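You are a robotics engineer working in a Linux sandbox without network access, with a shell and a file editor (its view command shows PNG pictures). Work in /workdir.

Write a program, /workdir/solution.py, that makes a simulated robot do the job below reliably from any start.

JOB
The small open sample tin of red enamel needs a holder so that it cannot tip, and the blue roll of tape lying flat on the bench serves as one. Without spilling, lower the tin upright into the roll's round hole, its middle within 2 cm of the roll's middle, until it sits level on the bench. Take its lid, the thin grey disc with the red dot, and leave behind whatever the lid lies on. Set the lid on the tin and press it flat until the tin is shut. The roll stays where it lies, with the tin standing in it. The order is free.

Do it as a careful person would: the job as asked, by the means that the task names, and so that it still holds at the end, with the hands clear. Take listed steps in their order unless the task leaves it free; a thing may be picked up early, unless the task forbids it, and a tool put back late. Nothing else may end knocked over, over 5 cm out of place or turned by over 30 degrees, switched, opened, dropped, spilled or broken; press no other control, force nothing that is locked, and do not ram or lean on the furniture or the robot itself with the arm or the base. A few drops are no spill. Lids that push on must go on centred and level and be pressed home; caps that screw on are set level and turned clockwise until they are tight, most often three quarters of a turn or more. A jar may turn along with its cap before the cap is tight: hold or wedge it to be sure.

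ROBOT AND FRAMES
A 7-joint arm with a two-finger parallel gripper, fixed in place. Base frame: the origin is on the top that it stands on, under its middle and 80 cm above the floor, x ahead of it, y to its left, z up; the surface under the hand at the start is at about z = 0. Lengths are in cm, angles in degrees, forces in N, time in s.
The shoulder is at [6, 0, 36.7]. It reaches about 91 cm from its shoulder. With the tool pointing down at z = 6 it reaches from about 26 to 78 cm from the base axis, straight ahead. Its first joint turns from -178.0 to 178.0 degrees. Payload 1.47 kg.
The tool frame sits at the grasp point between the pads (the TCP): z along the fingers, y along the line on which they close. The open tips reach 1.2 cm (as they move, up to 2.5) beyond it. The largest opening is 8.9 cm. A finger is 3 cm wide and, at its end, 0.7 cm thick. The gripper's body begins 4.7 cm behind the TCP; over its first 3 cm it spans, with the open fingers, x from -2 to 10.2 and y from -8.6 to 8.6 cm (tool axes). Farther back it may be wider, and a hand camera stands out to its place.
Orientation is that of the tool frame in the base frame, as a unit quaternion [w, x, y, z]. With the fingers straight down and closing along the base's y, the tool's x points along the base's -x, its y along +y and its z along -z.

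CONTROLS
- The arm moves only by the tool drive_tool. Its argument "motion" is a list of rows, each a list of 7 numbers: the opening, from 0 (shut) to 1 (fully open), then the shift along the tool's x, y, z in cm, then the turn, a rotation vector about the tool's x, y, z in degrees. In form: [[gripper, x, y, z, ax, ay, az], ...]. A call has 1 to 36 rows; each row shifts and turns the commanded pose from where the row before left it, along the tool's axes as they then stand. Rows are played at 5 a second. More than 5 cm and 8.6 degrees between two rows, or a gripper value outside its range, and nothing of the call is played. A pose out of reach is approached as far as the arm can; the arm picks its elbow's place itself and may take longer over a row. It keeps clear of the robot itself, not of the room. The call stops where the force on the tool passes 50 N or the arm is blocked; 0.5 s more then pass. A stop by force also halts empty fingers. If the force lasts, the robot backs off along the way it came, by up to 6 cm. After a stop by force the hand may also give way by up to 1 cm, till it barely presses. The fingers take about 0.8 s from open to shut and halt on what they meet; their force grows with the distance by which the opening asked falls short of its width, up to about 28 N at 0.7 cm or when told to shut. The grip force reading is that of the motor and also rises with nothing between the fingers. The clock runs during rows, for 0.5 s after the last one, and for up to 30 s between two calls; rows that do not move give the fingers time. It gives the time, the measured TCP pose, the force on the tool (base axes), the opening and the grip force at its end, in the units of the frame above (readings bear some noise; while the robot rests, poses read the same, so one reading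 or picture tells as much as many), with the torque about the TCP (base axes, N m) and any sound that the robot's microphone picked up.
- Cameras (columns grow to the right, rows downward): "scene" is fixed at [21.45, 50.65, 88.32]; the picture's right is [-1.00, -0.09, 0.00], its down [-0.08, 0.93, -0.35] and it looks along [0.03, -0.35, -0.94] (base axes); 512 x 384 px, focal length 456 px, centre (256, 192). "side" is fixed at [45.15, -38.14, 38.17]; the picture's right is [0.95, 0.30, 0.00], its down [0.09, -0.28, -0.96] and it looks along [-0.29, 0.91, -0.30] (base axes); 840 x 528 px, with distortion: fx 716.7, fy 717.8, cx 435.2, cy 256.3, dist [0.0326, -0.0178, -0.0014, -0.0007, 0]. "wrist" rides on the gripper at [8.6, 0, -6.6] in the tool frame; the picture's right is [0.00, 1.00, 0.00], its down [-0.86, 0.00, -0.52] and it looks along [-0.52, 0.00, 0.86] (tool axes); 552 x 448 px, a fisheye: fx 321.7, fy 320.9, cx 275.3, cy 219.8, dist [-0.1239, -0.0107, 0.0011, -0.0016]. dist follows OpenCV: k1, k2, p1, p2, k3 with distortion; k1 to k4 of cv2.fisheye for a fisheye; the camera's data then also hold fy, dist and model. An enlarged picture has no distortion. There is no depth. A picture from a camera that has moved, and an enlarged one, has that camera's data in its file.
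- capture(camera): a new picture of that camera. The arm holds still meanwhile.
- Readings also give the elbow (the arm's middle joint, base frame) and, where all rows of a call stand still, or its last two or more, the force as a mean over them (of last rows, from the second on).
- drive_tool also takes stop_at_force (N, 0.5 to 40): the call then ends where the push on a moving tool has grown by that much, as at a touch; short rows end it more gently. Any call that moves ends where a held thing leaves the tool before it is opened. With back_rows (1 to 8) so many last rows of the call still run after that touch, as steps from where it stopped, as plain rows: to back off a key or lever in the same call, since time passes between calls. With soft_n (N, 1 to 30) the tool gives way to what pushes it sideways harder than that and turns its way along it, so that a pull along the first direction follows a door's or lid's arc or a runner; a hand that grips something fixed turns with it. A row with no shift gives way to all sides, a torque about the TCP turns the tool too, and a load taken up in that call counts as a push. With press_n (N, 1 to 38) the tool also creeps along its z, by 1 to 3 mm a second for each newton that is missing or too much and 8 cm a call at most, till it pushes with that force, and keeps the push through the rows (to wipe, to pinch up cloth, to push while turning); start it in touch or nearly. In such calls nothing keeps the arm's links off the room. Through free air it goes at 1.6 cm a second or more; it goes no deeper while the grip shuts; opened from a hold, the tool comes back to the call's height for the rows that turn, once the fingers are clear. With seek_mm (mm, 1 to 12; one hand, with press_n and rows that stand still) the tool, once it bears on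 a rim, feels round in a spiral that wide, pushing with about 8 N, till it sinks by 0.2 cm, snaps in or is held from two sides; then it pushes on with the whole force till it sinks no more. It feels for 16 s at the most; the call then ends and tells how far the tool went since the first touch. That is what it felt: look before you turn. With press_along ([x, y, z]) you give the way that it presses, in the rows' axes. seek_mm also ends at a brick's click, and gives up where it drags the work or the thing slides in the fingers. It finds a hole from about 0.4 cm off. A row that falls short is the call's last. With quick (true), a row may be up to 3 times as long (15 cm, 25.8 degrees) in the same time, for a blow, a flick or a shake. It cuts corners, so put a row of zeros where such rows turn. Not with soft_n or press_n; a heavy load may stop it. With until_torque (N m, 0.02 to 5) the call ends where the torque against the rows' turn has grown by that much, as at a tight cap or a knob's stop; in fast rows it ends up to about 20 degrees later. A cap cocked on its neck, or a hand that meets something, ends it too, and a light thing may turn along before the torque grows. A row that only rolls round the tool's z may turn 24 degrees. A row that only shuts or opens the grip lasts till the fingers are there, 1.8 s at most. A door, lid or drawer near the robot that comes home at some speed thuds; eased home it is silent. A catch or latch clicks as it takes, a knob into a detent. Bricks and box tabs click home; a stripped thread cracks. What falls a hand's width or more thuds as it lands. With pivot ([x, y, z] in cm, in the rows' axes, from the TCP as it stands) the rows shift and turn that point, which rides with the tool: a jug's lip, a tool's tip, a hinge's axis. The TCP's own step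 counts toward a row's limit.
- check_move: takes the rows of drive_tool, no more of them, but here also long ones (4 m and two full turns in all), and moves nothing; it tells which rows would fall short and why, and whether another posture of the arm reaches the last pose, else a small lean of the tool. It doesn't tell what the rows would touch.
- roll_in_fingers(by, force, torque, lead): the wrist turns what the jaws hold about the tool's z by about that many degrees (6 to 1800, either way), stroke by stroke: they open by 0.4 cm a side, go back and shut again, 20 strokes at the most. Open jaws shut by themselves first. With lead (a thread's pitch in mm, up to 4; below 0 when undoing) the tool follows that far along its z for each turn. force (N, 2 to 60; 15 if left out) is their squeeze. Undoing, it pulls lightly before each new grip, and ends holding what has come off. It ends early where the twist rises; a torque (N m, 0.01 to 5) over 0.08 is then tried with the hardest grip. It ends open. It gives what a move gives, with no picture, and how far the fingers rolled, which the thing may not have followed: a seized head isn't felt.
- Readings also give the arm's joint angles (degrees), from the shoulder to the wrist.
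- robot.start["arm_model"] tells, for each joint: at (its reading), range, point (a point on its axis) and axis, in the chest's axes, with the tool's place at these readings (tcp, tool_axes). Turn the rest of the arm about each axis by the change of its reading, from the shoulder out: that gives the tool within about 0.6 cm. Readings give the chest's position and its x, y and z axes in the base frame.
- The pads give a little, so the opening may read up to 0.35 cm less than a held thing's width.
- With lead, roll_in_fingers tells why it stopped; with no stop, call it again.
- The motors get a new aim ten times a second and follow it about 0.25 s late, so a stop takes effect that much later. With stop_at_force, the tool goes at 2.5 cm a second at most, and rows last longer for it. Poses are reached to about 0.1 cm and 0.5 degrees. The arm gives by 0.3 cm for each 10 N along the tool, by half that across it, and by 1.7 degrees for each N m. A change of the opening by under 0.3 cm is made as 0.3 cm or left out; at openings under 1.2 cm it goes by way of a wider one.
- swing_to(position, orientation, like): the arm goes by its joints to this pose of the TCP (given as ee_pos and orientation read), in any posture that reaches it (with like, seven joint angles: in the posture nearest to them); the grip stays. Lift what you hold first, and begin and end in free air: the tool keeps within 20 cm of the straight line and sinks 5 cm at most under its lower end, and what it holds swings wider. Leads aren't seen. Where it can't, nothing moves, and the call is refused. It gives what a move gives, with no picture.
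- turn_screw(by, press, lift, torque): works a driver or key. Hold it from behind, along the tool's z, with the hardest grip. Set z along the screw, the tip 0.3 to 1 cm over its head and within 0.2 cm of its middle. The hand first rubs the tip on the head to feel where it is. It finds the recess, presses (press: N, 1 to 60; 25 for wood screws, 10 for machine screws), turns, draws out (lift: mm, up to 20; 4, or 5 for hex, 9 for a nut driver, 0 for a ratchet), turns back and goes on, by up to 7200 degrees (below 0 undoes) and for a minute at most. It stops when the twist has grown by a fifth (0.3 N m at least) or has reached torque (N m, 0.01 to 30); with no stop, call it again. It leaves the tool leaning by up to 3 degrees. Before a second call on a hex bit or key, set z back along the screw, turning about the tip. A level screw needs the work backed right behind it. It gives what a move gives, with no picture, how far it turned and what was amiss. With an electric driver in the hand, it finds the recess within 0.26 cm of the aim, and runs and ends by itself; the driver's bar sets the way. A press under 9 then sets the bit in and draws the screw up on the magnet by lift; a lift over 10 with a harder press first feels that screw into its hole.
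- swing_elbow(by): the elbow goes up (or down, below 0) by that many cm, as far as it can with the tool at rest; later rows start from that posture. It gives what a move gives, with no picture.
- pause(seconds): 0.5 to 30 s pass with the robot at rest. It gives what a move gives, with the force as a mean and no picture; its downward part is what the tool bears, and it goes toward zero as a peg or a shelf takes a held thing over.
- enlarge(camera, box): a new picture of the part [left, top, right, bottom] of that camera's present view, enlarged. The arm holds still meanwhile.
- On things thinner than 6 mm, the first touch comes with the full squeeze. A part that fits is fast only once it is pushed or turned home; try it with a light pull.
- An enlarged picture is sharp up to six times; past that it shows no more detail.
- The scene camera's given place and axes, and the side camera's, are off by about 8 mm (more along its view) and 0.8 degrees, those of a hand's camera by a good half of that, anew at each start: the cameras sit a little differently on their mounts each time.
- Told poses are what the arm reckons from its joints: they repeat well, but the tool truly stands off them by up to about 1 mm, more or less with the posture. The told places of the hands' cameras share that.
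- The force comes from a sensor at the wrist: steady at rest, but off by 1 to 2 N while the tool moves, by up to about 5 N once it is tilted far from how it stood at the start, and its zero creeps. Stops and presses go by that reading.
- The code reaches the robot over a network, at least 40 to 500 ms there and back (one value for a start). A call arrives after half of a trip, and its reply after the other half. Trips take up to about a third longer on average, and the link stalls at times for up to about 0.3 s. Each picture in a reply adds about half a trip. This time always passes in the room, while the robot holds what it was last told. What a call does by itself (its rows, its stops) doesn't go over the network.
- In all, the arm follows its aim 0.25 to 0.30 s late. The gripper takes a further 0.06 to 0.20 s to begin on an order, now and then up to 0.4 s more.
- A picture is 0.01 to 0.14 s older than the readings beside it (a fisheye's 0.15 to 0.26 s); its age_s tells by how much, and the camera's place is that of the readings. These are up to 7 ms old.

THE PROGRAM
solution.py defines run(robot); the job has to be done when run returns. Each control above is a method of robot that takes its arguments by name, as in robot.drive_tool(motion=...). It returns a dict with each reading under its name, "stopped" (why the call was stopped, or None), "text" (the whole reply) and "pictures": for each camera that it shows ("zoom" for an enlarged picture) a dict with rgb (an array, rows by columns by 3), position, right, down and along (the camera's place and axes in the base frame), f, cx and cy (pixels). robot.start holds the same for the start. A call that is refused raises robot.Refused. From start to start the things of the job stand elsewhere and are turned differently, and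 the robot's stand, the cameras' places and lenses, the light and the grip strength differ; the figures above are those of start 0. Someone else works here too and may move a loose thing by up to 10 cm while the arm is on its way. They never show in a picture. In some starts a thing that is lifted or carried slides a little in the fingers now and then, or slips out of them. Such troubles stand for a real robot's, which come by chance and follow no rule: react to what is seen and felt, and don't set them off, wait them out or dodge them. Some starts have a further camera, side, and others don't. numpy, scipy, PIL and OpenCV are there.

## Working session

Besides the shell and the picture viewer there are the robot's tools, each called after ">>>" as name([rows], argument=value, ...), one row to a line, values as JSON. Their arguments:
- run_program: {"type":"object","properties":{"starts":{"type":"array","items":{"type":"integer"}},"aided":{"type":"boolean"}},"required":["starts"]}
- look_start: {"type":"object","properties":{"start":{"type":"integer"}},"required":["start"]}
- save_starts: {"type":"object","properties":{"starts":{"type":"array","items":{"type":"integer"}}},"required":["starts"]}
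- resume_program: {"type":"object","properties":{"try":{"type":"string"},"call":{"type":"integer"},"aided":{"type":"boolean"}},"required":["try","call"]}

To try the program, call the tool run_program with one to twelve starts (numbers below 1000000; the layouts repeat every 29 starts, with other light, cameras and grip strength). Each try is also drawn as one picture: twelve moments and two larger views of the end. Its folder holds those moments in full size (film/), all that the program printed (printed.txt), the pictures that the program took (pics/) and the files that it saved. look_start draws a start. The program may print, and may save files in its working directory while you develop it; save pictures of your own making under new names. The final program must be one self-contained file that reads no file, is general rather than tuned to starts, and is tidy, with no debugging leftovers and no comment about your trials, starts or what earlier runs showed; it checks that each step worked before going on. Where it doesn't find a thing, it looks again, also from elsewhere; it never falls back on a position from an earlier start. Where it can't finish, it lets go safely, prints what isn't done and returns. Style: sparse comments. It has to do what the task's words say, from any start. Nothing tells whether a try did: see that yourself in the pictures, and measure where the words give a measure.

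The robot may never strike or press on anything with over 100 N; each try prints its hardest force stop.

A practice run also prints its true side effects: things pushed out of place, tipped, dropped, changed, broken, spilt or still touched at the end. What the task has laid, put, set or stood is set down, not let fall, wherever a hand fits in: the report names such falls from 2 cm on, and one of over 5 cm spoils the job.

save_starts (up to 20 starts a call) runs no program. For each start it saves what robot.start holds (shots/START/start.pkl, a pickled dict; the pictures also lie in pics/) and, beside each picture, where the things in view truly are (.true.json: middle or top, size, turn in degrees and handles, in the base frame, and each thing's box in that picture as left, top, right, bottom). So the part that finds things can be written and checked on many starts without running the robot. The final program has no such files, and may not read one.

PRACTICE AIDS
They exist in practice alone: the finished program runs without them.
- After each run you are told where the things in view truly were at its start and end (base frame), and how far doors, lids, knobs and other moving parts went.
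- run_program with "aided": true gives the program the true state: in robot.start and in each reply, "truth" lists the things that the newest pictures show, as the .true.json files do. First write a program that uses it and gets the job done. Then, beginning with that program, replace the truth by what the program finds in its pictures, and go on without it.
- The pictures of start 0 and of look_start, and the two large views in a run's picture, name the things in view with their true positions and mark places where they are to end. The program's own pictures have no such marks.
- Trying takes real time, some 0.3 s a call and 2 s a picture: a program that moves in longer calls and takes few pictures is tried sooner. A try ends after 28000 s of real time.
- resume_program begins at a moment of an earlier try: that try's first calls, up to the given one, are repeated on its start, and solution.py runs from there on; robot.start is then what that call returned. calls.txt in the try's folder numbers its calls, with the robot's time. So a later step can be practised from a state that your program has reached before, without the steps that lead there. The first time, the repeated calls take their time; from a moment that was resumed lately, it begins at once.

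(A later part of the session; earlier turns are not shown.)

>>> run_program(starts=[6,18,20,25,29,31,35,36], aided=true)

```text
start 6: the program ran to its end; ended at 172 s after 96 calls; force stops 0; side effects: none; picture: runs/011_start6/film.png
truly, at the start (base frame, cm): small enamel tin middle [69.1, 12.7, 3.6], turned 30.0 degrees; paint bench middle [28.3, -14.1, -40.0], turned 135.0 degrees; lid middle [22.6, 48.1, 6.4], turned 135.0 degrees; dial middle [22.6, 48.1, 4.8], turned to 0.0 degrees (shut 0.0, open 355.0); masking tape middle [31.6, 40.5, 1.3], turned 135.0 degrees; kitchen timer middle [22.6, 48.1, 1.7], turned 135.0 degrees
truly, at the end (base frame, cm): small enamel tin middle [31.5, 40.5, 3.6], turned 74.0 degrees; paint bench middle [28.3, -14.1, -40.0], turned 135.0 degrees; lid middle [31.5, 40.5, 7.3], turned 115.0 degrees; masking tape middle [31.6, 40.5, 1.3], turned 135.0 degrees; dial middle [22.6, 48.1, 4.8], turned to 0.0 degrees (shut 0.0, open 355.0); kitchen timer middle [22.6, 48.1, 1.7], turned 135.0 degrees; bare batten middle [-9.1, 47.4, 0.9], turned -137.0 degrees
truly, parts that move: dial turns from 0 (shut) to 355 (open) degrees: 0 at the start, 0 to 0 on the way, 0 at the end
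Done: the tin is shut and stands in the roll.

start 18: the program ran to its end; ended at 163 s after 87 calls; force stops 0; side effects: none; picture: runs/011_start18/film.png
truly, at the start (base frame, cm): small enamel tin middle [43.8, 21.0, 3.6], turned 141.0 degrees; paint bench middle [28.3, -14.1, -40.0], turned 135.0 degrees; lid middle [22.6, 48.1, 6.4], turned 135.0 degrees; masking tape middle [27.9, 39.3, 1.3], turned 135.0 degrees; dial middle [22.6, 48.1, 4.8], turned to 0.0 degrees (shut 0.0, open 355.0); kitchen timer middle [22.6, 48.1, 1.7], turned 135.0 degrees
truly, at the end (base frame, cm): small enamel tin middle [27.8, 39.3, 3.6], turned -172.0 degrees; paint bench middle [28.3, -14.1, -40.0], turned 135.0 degrees; lid middle [27.8, 39.3, 7.3], turned 139.0 degrees; masking tape middle [27.9, 39.3, 1.3], turned 135.0 degrees; dial middle [22.6, 48.1, 4.8], turned to 0.0 degrees (shut 0.0, open 355.0); kitchen timer middle [22.6, 48.1, 1.7], turned 135.0 degrees; bare batten middle [-12.3, 44.3, 0.9], turned -137.0 degrees
truly, parts that move: dial turns from 0 (shut) to 355 (open) degrees: 0 at the start, 0 to 0 on the way, 0 at the end
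Done: the tin is shut and stands in the roll.

start 20: the program ran to its end; ended at 154 s after 94 calls; force stops 0; side effects: none; picture: runs/011_start20/film.png
truly, at the start (base frame, cm): small enamel tin middle [49.2, 1.2, 3.6], turned 160.0 degrees; paint bench middle [28.3, -21.2, -40.0], turned 135.0 degrees; masking tape middle [48.0, 18.7, 1.3], turned 135.0 degrees; spray cup middle [34.5, -19.4, 6.0], turned 135.0 degrees
truly, at the end (base frame, cm): small enamel tin middle [47.9, 18.6, 3.6], turned -177.0 degrees; paint bench middle [28.3, -21.2, -40.0], turned 135.0 degrees; lid middle [47.9, 18.6, 7.3], turned 85.0 degrees; masking tape middle [48.0, 18.7, 1.3], turned 135.0 degrees; dial middle [22.6, 41.0, 4.8], turned to 0.0 degrees (shut 0.0, open 355.0); kitchen timer middle [22.6, 41.0, 1.7], turned 135.0 degrees; spray cup middle [34.5, -19.4, 6.0], turned 135.0 degrees
truly, parts that move: dial turns from 0 (shut) to 355 (open) degrees: 0 at the start, 0 to 0 on the way, 0 at the end
Done: the tin is shut and stands in the roll.

start 25: the program ran to its end; ended at 139 s after 96 calls; force stops 0; side effects: none; picture: runs/011_start25/film.png
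truly, at the start (base frame, cm): small enamel tin middle [55.9, 24.5, 3.6], turned -6.0 degrees; paint bench middle [31.8, -17.7, -40.0], turned 135.0 degrees; masking tape middle [34.2, 27.9, 1.3], turned 135.0 degrees; spray cup middle [38.0, -15.9, 6.0], turned 135.0 degrees; lid middle [26.2, 44.5, 6.4], turned 135.0 degrees; dial middle [26.2, 44.5, 4.8], turned to 0.0 degrees (shut 0.0, open 355.0); kitchen timer middle [26.2, 44.5, 1.7], turned 135.0 degrees
truly, at the end (base frame, cm): small enamel tin middle [34.2, 27.8, 3.6], turned 12.0 degrees; paint bench middle [31.8, -17.7, -40.0], turned 135.0 degrees; lid middle [34.2, 27.8, 7.3], turned 113.0 degrees; masking tape middle [34.2, 27.9, 1.3], turned 135.0 degrees; dial middle [26.2, 44.5, 4.8], turned to 0.0 degrees (shut 0.0, open 355.0); kitchen timer middle [26.2, 44.5, 1.7], turned 135.0 degrees; spray cup middle [38.0, -15.9, 6.0], turned 135.0 degrees
truly, parts that move: dial turns from 0 (shut) to 355 (open) degrees: 0 at the start, 0 to 0 on the way, 0 at the end
Done: the tin is shut and stands in the roll.

start 29: the program ran to its end; ended at 205 s after 138 calls; force stops 0; side effects: none; picture: runs/011_start29/film.png
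truly, at the start (base frame, cm): small enamel tin middle [38.7, 17.7, 3.6], turned 118.0 degrees; paint bench middle [28.3, -14.1, -40.0], turned 135.0 degrees; masking tape middle [42.6, 35.8, 1.3], turned 135.0 degrees; lid middle [22.6, 48.1, 6.4], turned 135.0 degrees; dial middle [22.6, 48.1, 4.8], turned to 0.0 degrees (shut 0.0, open 355.0); kitchen timer middle [22.6, 48.1, 1.7], turned 135.0 degrees
truly, at the end (base frame, cm): small enamel tin middle [42.6, 35.8, 3.6], turned 136.0 degrees; paint bench middle [28.3, -14.1, -40.0], turned 135.0 degrees; lid middle [42.6, 35.8, 7.3], turned 104.0 degrees; masking tape middle [42.6, 35.8, 1.3], turned 135.0 degrees; dial middle [22.6, 48.1, 4.8], turned to 0.0 degrees (shut 0.0, open 355.0); kitchen timer middle [22.6, 48.1, 1.7], turned 135.0 degrees
truly, parts that move: dial turns from 0 (shut) to 355 (open) degrees: 0 at the start, 0 to 0 on the way, 0 at the end
Beginning the step again: the tin has slid to the fingertips.
Beginning the step again: the tin has slid to the fingertips.
Done: the tin is shut and stands in the roll.

start 31: the program ran to its end; ended at 147 s after 94 calls; force stops 0; side effects: none; picture: runs/011_start31/film.png
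truly, at the start (base frame, cm): small enamel tin middle [67.7, 12.6, 3.6], turned 42.0 degrees; paint bench middle [28.3, -14.1, -40.0], turned 135.0 degrees; masking tape middle [37.2, 24.7, 1.3], turned 135.0 degrees; lid middle [22.6, 48.1, 6.4], turned 135.0 degrees; dial middle [22.6, 48.1, 4.8], turned to 0.0 degrees (shut 0.0, open 355.0); kitchen timer middle [22.6, 48.1, 1.7], turned 135.0 degrees
truly, at the end (base frame, cm): small enamel tin middle [37.1, 24.7, 3.6], turned 72.0 degrees; paint bench middle [28.3, -14.1, -40.0], turned 135.0 degrees; lid middle [37.1, 24.7, 7.3], turned 97.0 degrees; masking tape middle [37.2, 24.7, 1.3], turned 135.0 degrees; dial middle [22.6, 48.1, 4.8], turned to 0.0 degrees (shut 0.0, open 355.0); kitchen timer middle [22.6, 48.1, 1.7], turned 135.0 degrees; spray cup middle [34.5, -12.3, 6.0], turned 135.0 degrees
truly, parts that move: dial turns from 0 (shut) to 355 (open) degrees: 0 at the start, 0 to 0 on the way, 0 at the end
Done: the tin is shut and stands in the roll.

start 35: the program ran to its end; ended at 280 s after 166 calls; force stops 0; side effects: none; picture: runs/011_start35/film.png
truly, at the start (base frame, cm): small enamel tin middle [69.1, 12.7, 3.6], turned 30.0 degrees; paint bench middle [28.3, -14.1, -40.0], turned 135.0 degrees; lid middle [22.6, 48.1, 6.4], turned 135.0 degrees; masking tape middle [31.6, 40.5, 1.3], turned 135.0 degrees; dial middle [22.6, 48.1, 4.8], turned to 0.0 degrees (shut 0.0, open 355.0); kitchen timer middle [22.6, 48.1, 1.7], turned 135.0 degrees
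truly, at the end (base frame, cm): small enamel tin middle [31.5, 40.5, 3.6], turned 69.0 degrees; paint bench middle [28.3, -14.1, -40.0], turned 135.0 degrees; lid middle [31.5, 40.5, 7.3], turned 106.0 degrees; masking tape middle [31.6, 40.5, 1.3], turned 135.0 degrees; dial middle [22.6, 48.1, 4.8], turned to 0.0 degrees (shut 0.0, open 355.0); kitchen timer middle [22.6, 48.1, 1.7], turned 135.0 degrees; bare batten middle [-9.1, 47.4, 0.9], turned -137.0 degrees
truly, parts that move: dial turns from 0 (shut) to 355 (open) degrees: 0 at the start, 0 to 0 on the way, 0 at the end
   # 82 move<rise<hold_at<carry_tin<aim_at_roll<lower_tin 130.7 stopped in row 4: the held thing left the tool; the commanded pose is  {}
Beginning the step again: the tin slipped out of the fingers.
Beginning the step again: the tin has slid to the fingertips.
Beginning the step again: the tin slipped out of the fingers.
Done: the tin is shut and stands in the roll.

start 36: the program ran to its end; ended at 139 s after 95 calls; force stops 0; side effects: none; picture: runs/011_start36/film.png
truly, at the start (base frame, cm): small enamel tin middle [64.2, -24.0, 3.6], turned -101.0 degrees; paint bench middle [35.0, 15.0, -40.0], turned 0.0 degrees
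truly, at the end (base frame, cm): small enamel tin middle [81.6, -14.2, 3.6], turned -104.0 degrees; paint bench middle [35.0, 15.0, -40.0], turned 0.0 degrees; lid middle [81.6, -14.3, 7.4], turned -12.0 degrees; masking tape middle [81.6, -14.2, 1.3], turned 0.0 degrees; dial middle [83.0, -25.0, 4.8], turned to 0.0 degrees (shut 0.0, open 355.0); kitchen timer middle [83.0, -25.0, 1.7], turned 0.0 degrees; bare batten middle [105.0, 1.3, 0.9], turned 88.0 degrees; pencilled batten middle [114.0, 0.3, 0.9], turned 92.0 degrees
truly, parts that move: dial turns from 0 (shut) to 355 (open) degrees: 0 at the start, 0 to 0 on the way, 0 at the end
Done: the tin is shut and stands in the roll.
```

```bash
cd /workdir && ls && ls runs && cat build.sh && wc -l src/* && cat src/a_head.py src/b_vision.py
```

```text
__pycache__
build.sh
dev
old
pics
runs
shots
solution.py
src
start0
003_start0
004_start0
005_start0
006_start0
006_start7
007_start1
007_start10
007_start11
007_start12
007_start2
007_start3
007_start4
007_start5
007_start6
007_start7
007_start8
007_start9
008_start13
008_start14
008_start15
008_start16
008_start17
008_start18
008_start19
008_start20
008_start21
008_start22
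008_start23
008_start24
009_start25
009_start26
009_start27
009_start28
009_start29
009_start30
009_start31
009_start32
009_start33
009_start34
009_start35
009_start36
010_start31
011_start18
011_start20
011_start25
011_start29
011_start31
011_start35
011_start36
011_start6
#!/bin/bash
cd /workdir
cat src/a_head.py src/b_vision.py src/c_arm.py src/d_job.py "$@" > solution.py && python3 -m py_compile solution.py && echo built $(wc -l < solution.py)
   62 src/a_head.py
  176 src/b_vision.py
  185 src/c_arm.py
  466 src/d_job.py
  889 total
"""Shut the enamel tin with its lid, then stand it in the roll of tape.

The lid goes on first, so that the tin is never carried open. Lengths are in cm.
"""
from collections import namedtuple

import cv2
import numpy as np
from scipy.ndimage import gaussian_filter1d, map_coordinates
from scipy.optimize import least_squares
from scipy.spatial.transform import Rotation

UP = np.array([0.0, 0.0, 1.0])

# Each thing is measured by one coloured circle: the lid's dot, the tin's mouth, the roll's core.
CIRCLE = {"lid": 1.10, "tin": 2.94, "roll": 4.11}
CIRCLE_Z = {"tin": 6.75, "roll": 2.53}
OUTER = {"tin": 3.6, "roll": 5.6, "support": 3.3}
SEAT_Z = 7.3
DOT_OVER_LID = 0.24
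DOT_OVER_TIN = 7.42
CARRY_Z = DOT_OVER_TIN + CIRCLE_Z["roll"] + 1.0


class Unfinished(Exception):
    """The job cannot go on."""


    """The present step has to be begun anew."""


class Slipped(Again):
    """The held thing has left the fingers."""


def unit(v):
    return v / np.linalg.norm(v)


def flat(a, b):
    return float(np.hypot(a[0] - b[0], a[1] - b[1]))


def at(p, z):
    return np.array([p[0], p[1], z], float)


def ahead(heading):
    return np.array([np.cos(np.radians(heading)), np.sin(np.radians(heading)), 0])


def slant(normal):
    return float(np.degrees(np.arccos(np.clip(normal[2], -1, 1))))


def pitch(normal, heading):
    return float(np.degrees(np.arcsin(normal @ ahead(heading))))


def wrap(angle):
    return (angle + 180) % 360 - 180


# ---------------------------------------------------------------- vision

Circle = namedtuple("Circle", "centre normal view pixels")


class View:
    """A picture with its camera; fix is the mount's error (shift, turn in degrees) in camera axes."""

    def __init__(self, pic, fix=None):
        self.pic = pic
        self.place = np.array(pic["position"], float)
        self.axes = np.array([pic["right"], pic["down"], pic["along"]], float).T
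        if fix is not None:
            self.place = self.place + self.axes @ fix[:3]
            self.axes = self.axes @ Rotation.from_rotvec(fix[3:6], degrees=True).as_matrix()
        self.focal = np.array([pic["f"], pic.get("fy", pic["f"])])
        self.middle = np.array([pic["cx"], pic["cy"]])
        self.size = np.array(pic["rgb"].shape[1::-1])

    def project(self, points):
        c = (points - self.place) @ self.axes
        xy = c[..., :2] / np.maximum(c[..., 2:], 1e-3)
        r = np.maximum(np.linalg.norm(xy, axis=-1, keepdims=True), 1e-9)
        k = self.pic.get("dist")
        if self.pic.get("model") == "fisheye":
            t = np.arctan(r)
            xy = xy / r * t * (1 + k[0] * t**2 + k[1] * t**4 + k[2] * t**6 + k[3] * t**8)
        elif k is not None:
            r = np.minimum(r, 1.0)
            xy = xy * (1 + k[0] * r**2 + k[1] * r**4 + k[4] * r**6)
        return self.middle + self.focal * xy

    def sample(self, image, points):
        """The image's values where the points appear; NaN outside the picture."""
        uv = self.project(points)
        return map_coordinates(image, [uv[..., 1], uv[..., 0]], order=1, cval=np.nan)

    def rays(self, pixels):
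        """Lines of sight of an enlarged (undistorted) picture."""
        return np.c_[(pixels - self.middle) / self.focal, np.ones(len(pixels))] @ self.axes.T

    def on_plane(self, pixels, point, normal=UP):
        d = self.rays(pixels)
        return self.place + d * ((point - self.place) @ normal / (d @ normal))[:, None]

    def colours(self):
        """Soft masks of red, blue and grey."""
        r, g, b = np.moveaxis(self.pic["rgb"].astype(np.float32), 2, 0)
        high, low = np.maximum(np.maximum(r, g), b), np.minimum(np.minimum(r, g), b)
        return {"red": np.clip(((r - g - abs(g - b)) / (r + 15) - 0.16) / 0.14, 0, 1),
                "blue": np.clip(((b - np.maximum(r, g)) / (b + 15) - 0.14) / 0.14, 0, 1),
                "grey": np.clip((0.45 - (high - low) / (high + 15)) / 0.15, 0, 1)}


# Rings of (colour, inner radius, outer radius, weight) as seen from above, and the least score.
PATTERN = {
    "roll": ([("blue", 4.3, 5.4, 1), ("blue", 0, 3.5, -1), ("blue", 7.5, 9, -1)], 0.42),
    "tin": ([("red", 0, 2.7, 1), ("red", 3.1, 3.6, -0.7)], 0.5),
    "lid": ([("red", 0, 0.9, 1), ("red", 1.5, 3.2, -3), ("grey", 1.6, 3.2, 0.5)], 1.0),
}


def detect(view, kind, z, near, span, cell):
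    """Where a thing's pattern matches best at height z within span of near, or None."""
    rings, least = PATTERN[kind]
    colours = view.colours()
    pad = int(np.ceil(max(ring[2] for ring in rings) / cell))
    n = int(span / cell) + pad
    x, y = np.meshgrid(*[np.arange(-n, n + 1) * cell] * 2)
    radius = np.hypot(x, y)[n - pad:n + pad + 1, n - pad:n + pad + 1]
    grid = np.dstack([x + near[0], y + near[1], np.full_like(x, z)])
    top = {c: np.nan_to_num(view.sample(colours[c], grid)) for c in {ring[0] for ring in rings}}
    score = 0
    for colour, inner, outer, weight in rings:
        kernel = ((radius >= inner) & (radius <= outer)).astype(np.float32)
        score = score + weight * cv2.filter2D(top[colour], -1, kernel / kernel.sum())
    score[(np.hypot(x, y) > span) | (np.hypot(grid[..., 0], grid[..., 1]) < 20)] = -1
    peak = np.unravel_index(np.argmax(score), score.shape)
    return grid[peak] if score[peak] > least else None


def trace(view, kind, centre, normal, band):
    """Pixels of the colour edge that runs within band of a thing's circle."""
    rgb = view.pic["rgb"].astype(np.float32)
    level = rgb[..., 0] - rgb[..., 2 if kind == "roll" else 1]
    side = unit(np.cross(normal, [0, 1, 0]))
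    angle = np.linspace(0, 2 * np.pi, 180, endpoint=False)
    spokes = np.outer(np.cos(angle), side) + np.outer(np.sin(angle), np.cross(normal, side))
    along = CIRCLE[kind] + np.arange(-band, band, 0.01)
    profile = view.sample(level, centre + along[None, :, None] * spokes[:, None, :])
    fall = np.nan_to_num(-gaussian_filter1d(profile, 2.5, axis=1, order=1, mode="nearest"))
    peak = np.clip(fall.argmax(axis=1), 1, len(along) - 2)
    before, top, after = (fall[np.arange(len(angle)), peak + k] for k in (-1, 0, 1))
    shift = np.clip(0.5 * (before - after) / np.minimum(before - 2 * top + after, -1e-6), -1, 1)
    edge = (along[peak] + 0.01 * shift)[:, None]
    mask = view.colours()["blue" if kind == "roll" else "red"]
    inside, outside = (view.sample(mask, centre + (edge + d) * spokes) for d in (-0.13, 0.13))
    contrast = outside - inside if kind == "roll" else inside - outside
    return view.project(centre + edge * spokes)[contrast > 0.5]


def misfit(view, pixels, centre, normal, radius):
    return np.linalg.norm(view.on_plane(pixels, centre, normal) - centre, axis=1) - radius


def fit_ring(view, kind, guess, least, slack=0.06):
    """The level circle of the tin or the roll near guess; least is the share that must be seen."""
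    centre, radius = np.array(guess, float), CIRCLE[kind]
    pixels = trace(view, kind, centre, UP, 0.8)
    if len(pixels) < 180 * least:
        return None
    steps = np.arange(-0.8, 0.81, 0.04)
    trials = centre[:2] + np.dstack(np.meshgrid(steps, steps)).reshape(-1, 2)
    off = np.linalg.norm(view.on_plane(pixels, centre)[None, :, :2] - trials[:, None], axis=2) - radius
    centre[:2] = trials[np.exp(-(off / slack) ** 2).sum(axis=1).argmax()]
    pixels = trace(view, kind, centre, UP, 0.1 + 2 * slack)
    for limit in (2 * slack, slack):
        pixels = pixels[abs(misfit(view, pixels, centre, UP, radius)) < limit]
        if len(pixels) < 180 * least:
            return None
        centre[:2] = least_squares(lambda c: misfit(view, pixels, at(c, guess[2]), UP, radius),
                                   centre[:2], loss="soft_l1", f_scale=slack / 3).x
    return Circle(centre, UP, view, pixels)


def fit_dot(view, guess, deep):
    """Place and normal of the lid's dot, at most deep from guess. Its true size gives its distance."""
    radius = CIRCLE["lid"]
    mask = (cv2.GaussianBlur(view.colours()["red"], (0, 0), 1.5) > 0.5).astype(np.uint8)
    found = []
    for outline in cv2.findContours(mask, cv2.RETR_EXTERNAL, cv2.CHAIN_APPROX_NONE)[0]:
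        if cv2.contourArea(outline) < 150:
            continue
        outline = outline[:, 0].astype(float)
        spot = view.on_plane(outline, guess)
        middle = (spot.max(axis=0) + spot.min(axis=0)) / 2
        centre = view.place + (middle - view.place) * radius / np.linalg.norm(spot - middle, axis=1).mean()
        if np.linalg.norm(centre - guess) > deep + 3:
            continue

        def solve(pixels, start):
            return least_squares(lambda v: misfit(view, pixels, v[:3], unit(np.r_[v[3:], 1]), radius),
                                 start, loss="soft_l1", f_scale=0.02)

        pose = solve(outline[::max(1, len(outline) // 120)], np.r_[centre, 0, 0]).x
        pixels = trace(view, "lid", pose[:3], unit(np.r_[pose[3:], 1]), 0.25)
        if len(pixels) < 110:
            continue
        fit = solve(pixels, pose)
        good = abs(fit.fun) < 0.03
        if good.sum() >= 110 and np.linalg.norm(fit.x[:3] - guess) < deep:
            found.append(Circle(fit.x[:3], unit(np.r_[fit.x[3:], 1]), view, pixels[good]))
    return min(found, key=lambda c: np.linalg.norm(c.centre - guess), default=None)


def fit_mount(circles, kind):
    """The hand camera's fix that makes several views of one circle agree, and the worst misfit."""
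    def parts(v):
        centre = at(v[6:], CIRCLE_Z[kind])
        return [misfit(View(c.view.pic, v[:6]), c.pixels, centre, UP, CIRCLE[kind]) for c in circles]

    v = least_squares(lambda v: np.r_[np.concatenate(parts(v)), 0.05 * v[:6]],
                      np.r_[np.zeros(6), circles[-1].centre[:2]], loss="soft_l1", f_scale=0.03).x
    return v[:6], at(v[6:], CIRCLE_Z[kind]), max(np.median(abs(p)) for p in parts(v))


def merge_dots(far, near):
    """The middle of a level dot from two views."""
    def misfits(v):
        return np.r_[np.concatenate([misfit(c.view, c.pixels, v[:3], UP, v[3]) for c in (far, near)]),
                     2 * (v[3] - CIRCLE["lid"])]

    both = least_squares(misfits, np.r_[near.centre, CIRCLE["lid"]], loss="soft_l1", f_scale=0.03).x
    return (both[:3] + near.centre) / 2
```

```bash
cd /workdir && cat src/c_arm.py
```

```text
# ---------------------------------------------------------------- arm

FULL_OPENING = 8.87
PAD_HALF = 1.45
TIP_PINCH = 1.90
TIP_SHUT = 2.45
NEAREST = 26


def frame(heading, lean):
    """Tool axes with the camera toward heading and the fingers leaning that way."""
    return Rotation.from_euler("ZY", [heading, -lean], degrees=True).as_matrix() @ np.diag([1.0, -1, -1])


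class Arm:
    """Moves the tool by position, heading and lean, and keeps track of the commanded pose."""

    def __init__(self, robot):
        self.robot = robot
        self.now = robot.start
        self.opening = 1.0
        self.held = None
        self.heard = ""
        model = self.now["arm_model"]
        joints = np.array(model["point"])
        self.shoulder = np.array(self.now["chest position"]) + joints[1]
        self.span = np.linalg.norm(joints[3] - joints[1]) + np.linalg.norm(joints[5] - joints[3])
        self.hand_length = float((model["tcp"] - joints[5]) @ model["tool_axes"][2])
        self.hand_offset = np.sqrt(np.sum((model["tcp"] - joints[5]) ** 2) - self.hand_length**2)
        self.resync()

    @property
    def tcp(self):
        return np.array(self.now["ee_pos"], float)

    @property
    def axes(self):
        return Rotation.from_quat(np.roll(self.now["orientation"], -1)).as_matrix()

    @property
    def force(self):
        return np.array(self.now.get("mean force", self.now["force"]), float)

    def resync(self):
        self.p, self.R = self.tcp, self.axes
        joints = self.now["joint angles"]
        rolled = self.bearing(self.p) - joints[4] - joints[6]
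        self.heading = rolled + wrap(np.degrees(np.arctan2(self.R[0, 1], -self.R[1, 1])) - rolled)
        self.lean = float(np.degrees(np.arcsin(self.R[2, 0])))

    def aim(self, pose):
        self.p, self.R, self.heading, self.lean = pose[:3], frame(*pose[3:]), pose[3], pose[4]

    def bearing(self, p):
        return float(np.degrees(np.arctan2(p[1] - self.shoulder[1], p[0] - self.shoulder[0])))

    def reaches(self, p, lean, margin=1.5):
        s, c = np.sin(np.radians(lean)), np.cos(np.radians(lean))
        out = flat(p, self.shoulder) - self.hand_length * s - self.hand_offset * c
        up = p[2] + self.hand_length * c - self.hand_offset * s - self.shoulder[2]
        return np.hypot(out, up) < self.span - margin

    def nearest(self, p, lean):
        """The point nearest to p, on its bearing, that the tool reaches at this lean."""
        out = ahead(self.bearing(p))
        p = p + max(NEAREST - flat(p, self.shoulder), 0) * out
        while not self.reaches(p, lean) and flat(p, self.shoulder) > NEAREST + 1:
            p = p - 0.5 * out
        return p

    def lean_for(self, *points):
        """The least lean with which all points are reached."""
        for margin in (1.5, 0.5):
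            for lean in (0, *range(10, 48, 3)):
                if all(self.reaches(p, lean, margin) for p in points):
                    return lean
        raise Unfinished("a thing lies out of the arm's reach")

    def take_in(self, reply):
        self.now = reply
        self.heard += str(reply.get("heard", ""))
        if self.held and (reply["grip_force"] < 4 or reply["gripper_width"] < 6.3):
            name, self.held = self.held, None
            if reply["stopped"]:
                self.resync()
            raise Slipped(f"the {name} slipped out of the fingers")

    def play(self, rows, **options):
        motion = [[self.opening, *map(float, row)] for row in rows]
        self.take_in(self.robot.drive_tool(motion=motion, **options))
        return self.now["stopped"]

    def jaws(self, width, rows=2):
        self.opening = float(np.clip(width / FULL_OPENING, 0, 1))
        self.play([np.zeros(6)] * rows)

    def let_go(self, width):
        self.held = None
        self.jaws(width, 3)
        self.jaws(FULL_OPENING)

    def move(self, goal, heading=None, lean=None, step=3.5, touch=None, may_swing=True):
        """Go straight to a pose. With touch (N) the move ends at contact; tells whether it did."""
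        start = np.r_[self.p, self.heading, self.lean]
        end = np.r_[goal, self.heading if heading is None else heading, self.lean if lean is None else lean]
        way = end - start
        count = int(np.ceil(max(np.linalg.norm(way[:3]) / step,
                                (np.hypot(*way[3:]) + 0.5) / min(7.5, 3 * max(step, 1)))))
        speed = np.ones(count) if touch or count < 3 else np.r_[0.3, 0.7, np.ones(count - 1), 0.7, 0.3]
        path = start + np.outer(np.cumsum(speed) / speed.sum(), way)
        options = {"stop_at_force": touch} if touch else {}
        for first in range(0, len(path), 34):
            rows = []
            for pose in path[first:first + 34]:
                turn = Rotation.from_matrix(self.R.T @ frame(*pose[3:])).as_rotvec(degrees=True)
                rows.append(np.r_[self.R.T @ (pose[:3] - self.p), turn])
                self.aim(pose)
            stopped = self.play(rows + [np.zeros(6)] * (0 if touch else 2), **options)
            if stopped and touch:
                self.aim(start + way * (way[:3] @ (self.tcp - start[:3])) / max(way[:3] @ way[:3], 0.01))
                return True
            behind = np.linalg.norm(self.tcp - self.p)
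            if stopped or behind > 1.0 or Rotation.from_matrix(self.R.T @ self.axes).magnitude() > 0.07:
                self.resync()
                if stopped or not may_swing or self.held == "tin" or self.p[2] < 10:
                    raise Again("a move fell short")
                self.swing(self.nearest(self.p + 6 * UP, self.lean), self.heading, self.lean)
                return self.move(goal, *end[3:], step, touch, may_swing=False)
            if behind > 0.3:
                self.p = self.tcp
        return False

    def swing(self, goal, heading, lean):
        """Go by the joints to a pose, into the posture with the elbow up and the forearm untwisted."""
        bearing = self.bearing(goal)
        self.take_in(self.robot.swing_to(
            position=goal.tolist(), like=[bearing, 0, 0, 125, 0, 45, wrap(bearing - heading)],
            orientation=np.roll(Rotation.from_matrix(frame(heading, lean)).as_quat(), 1).tolist()))
        self.resync()
        if np.linalg.norm(self.tcp - goal) < 0.5:
            self.aim(np.r_[goal, self.heading + wrap(heading - self.heading), lean])

    def shove(self, goal, count=1):
        """A short move in contact, where the tool stays behind its command."""
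        stopped = self.play([np.r_[self.R.T @ (goal - self.p) / count, 0, 0, 0]] * count)
        self.p = goal
        if stopped:
            self.resync()
            raise Again("a push was cut short")

    def settle(self, goal):
        """Go to a near point and take out what the joints' friction leaves over."""
        self.move(goal, step=1.0)
        for _ in range(2):
            error = goal - self.tcp
            if np.hypot(*error[:2]) < 0.06 and abs(error[2]) < 0.12:
                break
            self.move(self.p + 0.7 * error, step=1.0)

    def rise(self, z, step=2.0):
        if self.p[2] < z - 0.15:
            self.move(at(self.p, z), step=step)

    def travel(self, goal, heading, lean):
        """Go to a pose without sinking on the way, and round the arm's own stand."""
        self.rise(min(goal[2], self.p[2] + 8), 3.5)
        level = max(goal[2], min(self.p[2], 20))
        if abs(self.bearing(goal) - self.bearing(self.p)) > 80:
            between = (self.bearing(goal) + self.bearing(self.p)) / 2
            self.move(at(self.shoulder + 42 * ahead(between), max(level, 28)), between, 0)
        if level > goal[2] + 0.05 and flat(goal, self.p) > 8 and self.reaches(at(goal, level), lean):
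            self.move(at(goal, level), heading, lean)
        self.move(goal, heading, lean)

    def unfold(self):
        """Rise and turn the hand camera outward."""
        self.rise(34, 3.5)
        heading = self.bearing(self.p)
        goal = at(self.shoulder + 42 * ahead(heading), 34)
        try:
            self.swing(goal, heading, 0)
        except self.robot.Refused:
            self.move(goal, heading, 0)
```

```bash
cd /workdir && cat src/d_job.py
```

```text
# ---------------------------------------------------------------- eyes

class Eyes:
    """Finds and measures the things, and remembers where they were last seen."""

    def __init__(self, robot, arm):
        self.robot, self.arm = robot, arm
        self.fix = None
        self.lens = robot.start["pictures"]["wrist"]
        told = View(self.lens)
        self.mount = arm.axes.T @ (told.place - arm.tcp), arm.axes.T @ told.axes
        scene = View(robot.start["pictures"]["scene"])
        found = {kind: self.spot(scene, kind) for kind in CIRCLE}
        self.known = {kind: place for kind, place in found.items() if place is not None}

    def capture(self, camera):
        pic = self.robot.capture(camera=camera)["pictures"][camera]
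        return View(pic, self.fix if camera == "wrist" else None)

    def enlarge(self, centre, radius):
        arm = self.arm
        right, down, along = (arm.axes @ self.mount[1]).T
        view = View(dict(self.lens, position=arm.tcp + arm.axes @ self.mount[0],
                         right=right, down=down, along=along), self.fix)
        uv = view.project(np.array([centre + radius * ahead(a) for a in range(0, 360, 20)]))
        half = max(np.ptp(uv, axis=0).max() / 2, 46)
        middle = np.clip((uv.max(axis=0) + uv.min(axis=0)) / 2, 30, view.size - 30)
        box = np.r_[np.maximum(middle - half, 0), np.minimum(middle + half, view.size)]
        reply = self.robot.enlarge(camera="wrist", box=[int(v) for v in box])
        return View(reply["pictures"]["zoom"], self.fix)

    def spot(self, view, kind, near=None, span=None):
        """Rough place of a thing in a whole picture, or None."""
        if near is None:
            near, span = (self.arm.shoulder, 95) if view.place[2] > 60 else (view.place, 1.3 * view.place[2])
        for z in (7.0, 3.3, 0.3, 10.0) if kind == "lid" else (CIRCLE_Z[kind],):
            place = detect(view, kind, z, near, span, 0.3 if span > 20 else 0.15)
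            if place is not None:
                return place
        return None

    def follow(self, kind):
        """Look near where a thing was, without moving; tells whether it was seen."""
        for camera in ("wrist", "scene"):
            found = self.spot(self.capture(camera), kind, self.known[kind], 14)
            if found is not None:
                self.known[kind] = found
                return True
        return False

    def measure(self, kind, guess, deep=2.5, least=0.4):
        """A thing's circle from an enlarged hand picture, or None."""
        if kind == "lid":
            return fit_dot(self.enlarge(guess, 3.0), guess, deep)
        view = self.enlarge(guess, CIRCLE[kind] + 1.5)
        return fit_ring(view, kind, guess, least, 0.15 if self.fix is None else 0.06)

    def place(self, kind):
        """Where a thing is; if that is not known, look for it from more and more places."""
        if kind in self.known:
            return self.known[kind]
        arm = self.arm
        middle = np.mean([arm.bearing(p) for p in (*self.known.values(), arm.p)])
        for out, turn in ((0, 0), (50, 0), (42, -35), (42, 35), (65, 20), (65, -20), (45, -70), (45, 70)):
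            if out:
                heading, lean = float(np.clip(middle + turn, -100, 100)), 15 * (out > 45)
                arm.rise(20)
                arm.move(arm.nearest(at(arm.p, 32), arm.lean))
                arm.travel(arm.nearest(at(arm.shoulder + out * ahead(heading), 32), lean), heading, lean)
            for camera in ("scene", "wrist"):
                found = self.spot(self.capture(camera), kind)
                if found is not None:
                    self.known[kind] = found
                    return found
        raise Unfinished(f"the {kind} was not found")

    def study(self, kind, least=0.4):
        """Go over a thing, following it if it has moved, and measure it."""
        arm = self.arm
        for turn in (0, 0, 30, -30, 60, -60):
            guess = self.place(kind)
            heading = arm.bearing(guess)
            goal = at(guess - 4 * ahead(heading), max(guess[2] + 11, 17))
            lean = arm.lean_for(arm.nearest(goal, 31))
            arm.travel(arm.nearest(goal, lean), heading + (0 if lean else turn), lean)
            if not self.follow(kind):
                del self.known[kind]
            elif flat(self.known[kind], guess) < 5:
                circle = self.measure(kind, self.known[kind], 9, least)
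                if circle:
                    self.known[kind] = circle.centre
                    return circle
        del self.known[kind]
        raise Again(f"the {kind} could not be measured")

    def calibrate(self, choice):
        """Find how the hand camera really sits, from views all round the tin or the roll."""
        arm = self.arm
        kind = sorted(CIRCLE_Z, key=lambda k: abs(flat(self.place(k), arm.shoulder) - 50))[choice]
        circles = [self.study(kind)]
        centre, bearing = self.known[kind], arm.bearing(self.known[kind])
        for turn, back, z in ((-85, 2, 15), (0, 2, 15), (85, 2, 15), (0, -3, 26)):
            arm.move(arm.nearest(at(centre - back * ahead(bearing + turn), z), 0), bearing + turn, 0)
            view = self.enlarge(centre, CIRCLE[kind] + 2.5)
            found = detect(view, kind, centre[2], centre, 2.5, 0.1)
            circles.append(found is not None and fit_ring(view, kind, found, 0.4, 0.15))
        if not all(circles):
            raise Again(f"the {kind} was not seen from all sides")
        fix, centre, worst = fit_mount(circles, kind)
        if worst > 0.06:
            raise Again(f"the views of the {kind} do not agree")
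        self.fix, self.known[kind] = fix, centre


# ---------------------------------------------------------------- job

class Job:
    def __init__(self, robot):
        self.robot = robot
        self.arm = Arm(robot)
        self.eyes = Eyes(robot, self.arm)
        self.known = self.eyes.known
        self.covered = self.shut = self.housed = False
        self.presses = 0
        self.origin = self.dot_in_hand = self.skew = None

    # ---- holding

    def heading_at(self, place, lean, *others):
        """The heading nearest to straight out at which the fingers clear the other things."""
        bearing = self.arm.bearing(place)

        def merit(turn):
            out, side = ahead(bearing + turn), ahead(bearing + turn + 90)
            fingers = [place + x * out + y * side for x in (-1.6, 0, 1.6) for y in (-6.2, -4.4, 4.4, 6.2)]
            gaps = [flat(f, self.known[k]) - OUTER[k] for f in fingers for k in others if k in self.known]
            return min(gaps + [2.0]) - abs(turn) / 150

        return bearing + max(range(-15, 16, 15) if abs(lean) > 8 else range(-90, 91, 15), key=merit)

    def look_closer(self, first):
        """Measure the dot again from the present pose; returns its middle and the lid's axis."""
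        second = self.eyes.measure("lid", first.centre)
        if not second or np.linalg.norm(second.centre - first.centre) > 0.7:
            raise Again("the lid has moved")
        level = slant(second.normal) < 5
        self.known["lid"] = merge_dots(first, second) if level else second.centre
        return self.known["lid"], UP if level else second.normal

    def grip(self, name, dot, width):
        """Shut the fingers on the lid or the tin and note how it sits in them."""
        arm = self.arm
        arm.jaws(7.55)
        arm.jaws(width, 4)
        if not (6.7 < arm.now["gripper_width"] < 7.4 and arm.now["grip_force"] > 6):
            raise Again(f"the {name} was not gripped")
        arm.held, self.origin = name, (dot, arm.heading)
        self.dot_in_hand, self.skew = arm.axes.T @ (dot - arm.tcp), np.zeros(3)
        normal = self.in_hand().normal
        if slant(normal) < 2.5:
            self.skew = arm.axes.T @ (UP - normal)

    def in_hand(self):
        """Measure the dot of the lid, loose or on its tin, in the fingers."""
        arm = self.arm
        for sag in (0, 2.5):
            dot = self.eyes.measure("lid", arm.tcp + arm.axes @ self.dot_in_hand - sag * UP)
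            if dot:
                self.dot_in_hand = arm.axes.T @ (dot.centre - arm.tcp)
                return dot._replace(normal=unit(dot.normal + arm.axes @ self.skew))
        raise Again(f"the {arm.held} is not seen in the fingers")

    def level(self):
        """Lean the hand until the held thing is level; returns its dot."""
        arm = self.arm
        dot = self.in_hand()
        for _ in range(2):
            if abs(pitch(dot.normal, arm.heading)) > 1.5:
                lean = arm.lean + pitch(dot.normal, arm.heading)
                arm.move(dot.centre - frame(arm.heading, lean) @ self.dot_in_hand, lean=lean, step=1.0)
                dot = self.in_hand()
        if slant(dot.normal) > 7:
            raise Again(f"the {arm.held} has turned in the fingers")
        return dot

    def hold_at(self, goal, heading, touch=None):
        """Bring the held dot to a point, rising first; tells whether a touch ended the move."""
        goal = goal - frame(heading, self.arm.lean) @ self.dot_in_hand
        self.arm.rise(goal[2], 1.0)
        return self.arm.move(goal, heading, step=2.0, touch=touch)

    def set_down(self, place, tall, clear):
        """Lower the held thing's base, tall below its dot, on to place; tells whether it got there."""
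        arm = self.arm
        dot = self.level()
        arm.settle(place + clear * UP - (dot.centre - tall * dot.normal - arm.tcp))
        above = arm.p
        touched = arm.move(above - (clear + 0.45) * UP, step=0.13, touch=2.0)
        dot = self.in_hand()
        miss = dot.centre - tall * dot.normal - place
        if touched and np.hypot(*miss[:2]) < 0.25 + 0.03 * tall and miss[2] < 0.65:
            return True
        arm.move(above + 0.6 * UP, step=0.8)
        return False

    def let_go_safely(self):
        """Set down what the fingers hold, open them and rise."""
        arm = self.arm
        if arm.held:
            dot, heading = self.origin
            if flat(dot, arm.tcp + arm.axes @ self.dot_in_hand) > 0.5:
                self.hold_at(at(dot, max(dot[2] + 2, CARRY_Z)), heading)
            self.known["lid"] = dot
            arm.move(at(arm.p, (dot - arm.axes @ self.dot_in_hand)[2] - 0.5), step=0.2, touch=2.0)
        arm.let_go(8.0)
        arm.rise(13)

    # ---- the lid

    def take_lid(self):
        arm = self.arm
        tin = self.eyes.place("tin")
        first = self.eyes.study("lid")
        dot = first.centre
        on_bench, on_tin = dot[2] < 1.2, dot[2] > 6 and flat(dot, tin) < 4
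        if dot[2] > 3.5 and not on_tin:
            self.known["support"] = dot
        lean = arm.lean_for(dot + 2 * UP, at(dot, 13), at(tin, 9), at(tin, 13))
        heading = self.heading_at(dot, lean, *(OUTER if dot[2] < 3.5 else ["support" if on_tin else "tin"]))

        # The lowest corners of the pads pass the lid's middle by depth.
        t = np.radians(lean)
        depth = 0.14 if dot[2] < 3.5 or on_tin else min(0.5 + PAD_HALF * np.sin(t), 0.75)
        along = min(depth / max(np.tan(t), 1e-6), 2 * PAD_HALF * np.cos(t)) - depth * np.tan(t)
        offset = frame(heading, lean) @ [-PAD_HALF, 0, TIP_PINCH] + (depth + 0.04) * UP + along / 2 * ahead(heading)

        arm.travel(at(dot - offset, max(dot[2] - offset[2] + 2.2, 10.5)), heading, lean)
        dot = self.look_closer(first)[0]
        arm.jaws(8.3)
        arm.settle(dot - offset + 1.3 * UP)
        if on_bench:
            arm.jaws(7.55)
            if arm.move(arm.p - 1.9 * UP, step=0.12, touch=2.0) and arm.tcp[2] > dot[2] - offset[2] + 0.1:
                raise Again("the fingers met something beside the lid")
            arm.move(arm.p + 0.2 * UP)
        elif arm.move(arm.p - 1.3 * UP, step=0.25, touch=2.5):
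            raise Again("the fingers met something beside the lid")
        arm.jaws(7.55)
        empty = arm.force[2]
        self.grip("lid", dot, 6.6)
        arm.move(arm.p + 0.8 * UP, step=0.4)
        if empty - arm.force[2] > 1.4:
            self.covered = on_tin
            raise Again("something came up with the lid")

    def aim_at_tin(self):
        """Bring the lid over the tin; returns the middle of the tin's mouth, or None."""
        arm, eyes = self.arm, self.eyes
        tin = self.known["tin"]
        heading = self.heading_at(tin, arm.lean, "support")
        if not arm.reaches(at(tin, 11.5), arm.lean, 0.5):
            raise Again("the tin is out of reach with this grip")
        self.hold_at(at(tin - 5 * ahead(heading), 11), heading)
        seen = eyes.follow("tin")
        mouth = eyes.measure("tin", self.known["tin"])
        if not (seen or mouth):
            # Whatever lies behind the held lid is hidden from the hand camera.
            self.hold_at(arm.nearest(at(tin - 14 * ahead(heading), 15), arm.lean), heading)
            if not eyes.follow("tin"):
                del self.known["tin"]
                raise Again("the tin is not where it was")
        if not mouth:
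            return None
        self.known["tin"] = mouth.centre
        if flat(mouth.centre, tin) > 3:
            return None
        # The more the hand leans, the more of the mouth the lid hides.
        self.hold_at(at(mouth.centre - (0.3 + 0.07 * arm.lean) * ahead(heading), 9.6), heading)
        again = eyes.measure("tin", mouth.centre, least=0.12)
        return (mouth.centre + again.centre) / 2 if again and flat(again.centre, mouth.centre) < 0.25 else None

    def seat_lid(self):
        arm = self.arm
        for _ in range(6):
            tin = self.aim_at_tin()
            if tin is not None and self.set_down(at(tin, SEAT_Z), DOT_OVER_LID, 1.0):
                break
        else:
            raise Again("the lid could not be set on the tin")
        self.known["lid"] = at(tin, SEAT_Z + DOT_OVER_LID)
        arm.let_go(7.6)
        arm.move(arm.p + 3.5 * UP, step=1.5)
        dot = self.eyes.measure("lid", self.known["lid"])
        if not dot or flat(dot.centre, tin) > 0.4 or slant(dot.normal) > 5:
            raise Again("the lid does not lie squarely on the tin")
        self.known["lid"], self.covered = dot.centre, True

    def press_lid(self, force):
        """Press the lid's middle with the shut fingers."""
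        arm = self.arm
        dot = self.known["lid"]
        lean = arm.lean_for(dot + 1.5 * UP, dot + 6 * UP)
        heading = arm.bearing(dot) if lean else arm.heading
        tip = frame(heading, lean) @ [-PAD_HALF if lean else 0, 0, TIP_SHUT]
        arm.move(dot - tip + 2.5 * UP, heading, lean)
        arm.jaws(0)
        arm.settle(dot - tip + 0.9 * UP)
        zero = arm.force
        if not arm.move(arm.p - 1.5 * UP, step=0.15, touch=2.0):
            raise Again("the fingers did not meet the lid")
        start = arm.p
        for _ in range(16):
            push = arm.force - zero
            if push[2] > force:
                break
            arm.shove(arm.p + 0.012 * at(push, 0) - np.clip(0.025 * (force + 3 - push[2]), 0.08, 0.3) * UP)
        arm.shove(start + 0.5 * UP, 5)
        arm.move(start + 3.5 * UP)
        arm.jaws(FULL_OPENING)

    def shut_tin(self):
        if self.covered:
            self.covered = self.eyes.study("lid").centre[2] > SEAT_Z - 0.4
            if self.covered:
                self.known["tin"] = at(self.known["lid"], CIRCLE_Z["tin"])
        if not self.covered:
            self.take_lid()
            self.seat_lid()
        self.press_lid(40 if self.presses else 32)
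        self.presses += 1
        self.shut = "snap" in self.arm.heard or "click" in self.arm.heard
        # A lid that two presses did not shut is lifted and set on anew.
        self.covered = self.shut or self.presses != 2

    # ---- the tin

    def take_tin(self, first):
        arm = self.arm
        roll, dot = self.known["roll"], first.centre
        lean = arm.lean_for(at(dot, 5), at(dot, 11), at(roll, 5), at(roll, 11))
        heading = self.heading_at(dot, lean, "support")
        arm.travel(dot + 3.6 * UP, heading, lean)
        dot, axis = self.look_closer(first)
        if slant(axis) > 1:
            if not lean:
                toward = np.degrees(np.arctan2(axis[1], axis[0]))
                heading = arm.bearing(dot) + wrap(2 * (toward - arm.bearing(dot))) / 2
            arm.move(dot + 3.6 * axis, heading, lean - pitch(axis, heading))
        arm.settle(dot + 2.6 * axis)
        if arm.move(arm.p - 4.6 * axis, step=0.4, touch=3.0):
            raise Again("the fingers met something beside the tin")
        self.grip("tin", dot, 6.0)
        arm.move(arm.p + max(CARRY_Z - dot[2], 2.0) * UP, step=0.8)

    def carry_tin(self, goal, heading):
        """Carry the tin slowly, just above the roll's height; tells whether it touched nothing."""
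        arm = self.arm
        here = self.level().centre
        support = self.known.get("support")
        gaps = [99] if support is None else [flat(p, support) for p in np.linspace(here, goal, 40)]
        if here[2] < arm.tcp[2] - 0.4 and flat(here, self.known["roll"]) > 9.6 and gaps[0] > 7.4:
            self.origin = at(here, DOT_OVER_TIN), arm.heading
            raise Again("the tin has slid to the fingertips")
        if min(gaps) < 7.4 and self.hold_at(at(goal, support[2] + DOT_OVER_TIN + 1.0), heading, 2.0):
            return False
        return not self.hold_at(at(goal, CARRY_Z), heading, 2.0)

    def aim_at_roll(self):
        """Bring the tin over the roll; returns the middle of the roll's core, or None."""
        arm, roll = self.arm, self.known["roll"]
        if not arm.reaches(at(roll, 9.5), arm.lean, 0.5):
            raise Again("the roll is out of reach with this grip")
        heading = self.heading_at(roll, arm.lean, "support")
        # A tin that slid down on the way would push the roll, so it is measured again short of it.
        stops = [roll + 10.2 * unit(at(arm.p - roll, 0))] * (flat(arm.p, roll) > 11.5) + [roll]
        if not all(self.carry_tin(stop, heading) for stop in stops):
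            return None
        core = self.eyes.measure("roll", roll, least=0.18)
        if core:
            self.known["roll"] = core.centre
            return core.centre if flat(core.centre, roll) < 0.3 else None
        if not self.eyes.follow("roll") or flat(self.known["roll"], roll) < 0.5:
            raise Again("the roll is not seen under the tin")
        return None

    def lower_tin(self):
        arm = self.arm
        shifts = [np.zeros(3)] * 2 + [0.22 * ahead(a) for a in (0, 180, 90, 270)]
        for _ in range(14):
            roll = self.aim_at_roll()
            if roll is None:
                continue
            if self.set_down(at(roll, 0) + shifts.pop(0), DOT_OVER_TIN, CIRCLE_Z["roll"] + 0.45):
                self.known["lid"] = at(roll, DOT_OVER_TIN)
                arm.let_go(8.0)
                arm.move(at(arm.p, 11), step=1.0)
                return
            if not shifts:
                break
        raise Again("the tin could not be lowered into the roll")

    def house_tin(self):
        """Check whether the tin stands in the roll; if not, put it there."""
        eyes = self.eyes
        if flat(eyes.place("lid"), eyes.place("roll")) > 3:
            eyes.study("roll", least=0.3)
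        dot = eyes.study("lid")
        if dot.centre[2] < DOT_OVER_TIN - 2:
            self.covered = self.shut = False
            self.arm.heard, self.presses = "", 0
            self.known.pop("tin", None)
            raise Again("the lid has come off")
        if flat(dot.centre, self.known["roll"]) < 3:
            core = eyes.measure("roll", self.known["roll"], least=0.15) or eyes.study("roll", least=0.15)
            self.housed = (flat(core.centre, dot.centre) < 0.8 and slant(dot.normal) < 4
                           and dot.centre[2] < DOT_OVER_TIN + 0.7)
        if not self.housed:
            self.take_tin(dot)
            self.lower_tin()

    # ---- the whole

    def work(self):
        troubled = False
        self.arm.unfold()
        for attempt in range(24):
            try:
                if troubled:
                    self.let_go_safely()
                troubled = False
                if self.eyes.fix is None:
                    self.eyes.calibrate(attempt // 2 % 2)
                elif not self.shut and self.presses < 4:
                    self.shut_tin()
                elif not self.housed:
                    self.house_tin()
                else:
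                    return
            except (Again, ValueError, self.robot.Refused) as trouble:
                print(f"Beginning the step again: {trouble}.")
                troubled = True
                if isinstance(trouble, Slipped):
                    self.known["lid"] = at(self.arm.tcp, DOT_OVER_TIN)
        raise Unfinished("too many attempts failed")


def run(robot):
    job = Job(robot)
    try:
        job.work()
    except (Unfinished, Again, robot.Refused) as trouble:
        print(f"Giving up: {trouble}.")
        for _ in range(3):
            try:
                job.let_go_safely()
                break
            except (Again, robot.Refused):
                job.arm.resync()
    if not job.shut:
        print("Not done: the lid was not heard to snap shut.")
    if not job.housed:
        print("Not done: the tin was not seen standing in the roll.")
    if job.shut and job.housed:
        print("Done: the tin is shut and stands in the roll.")
```

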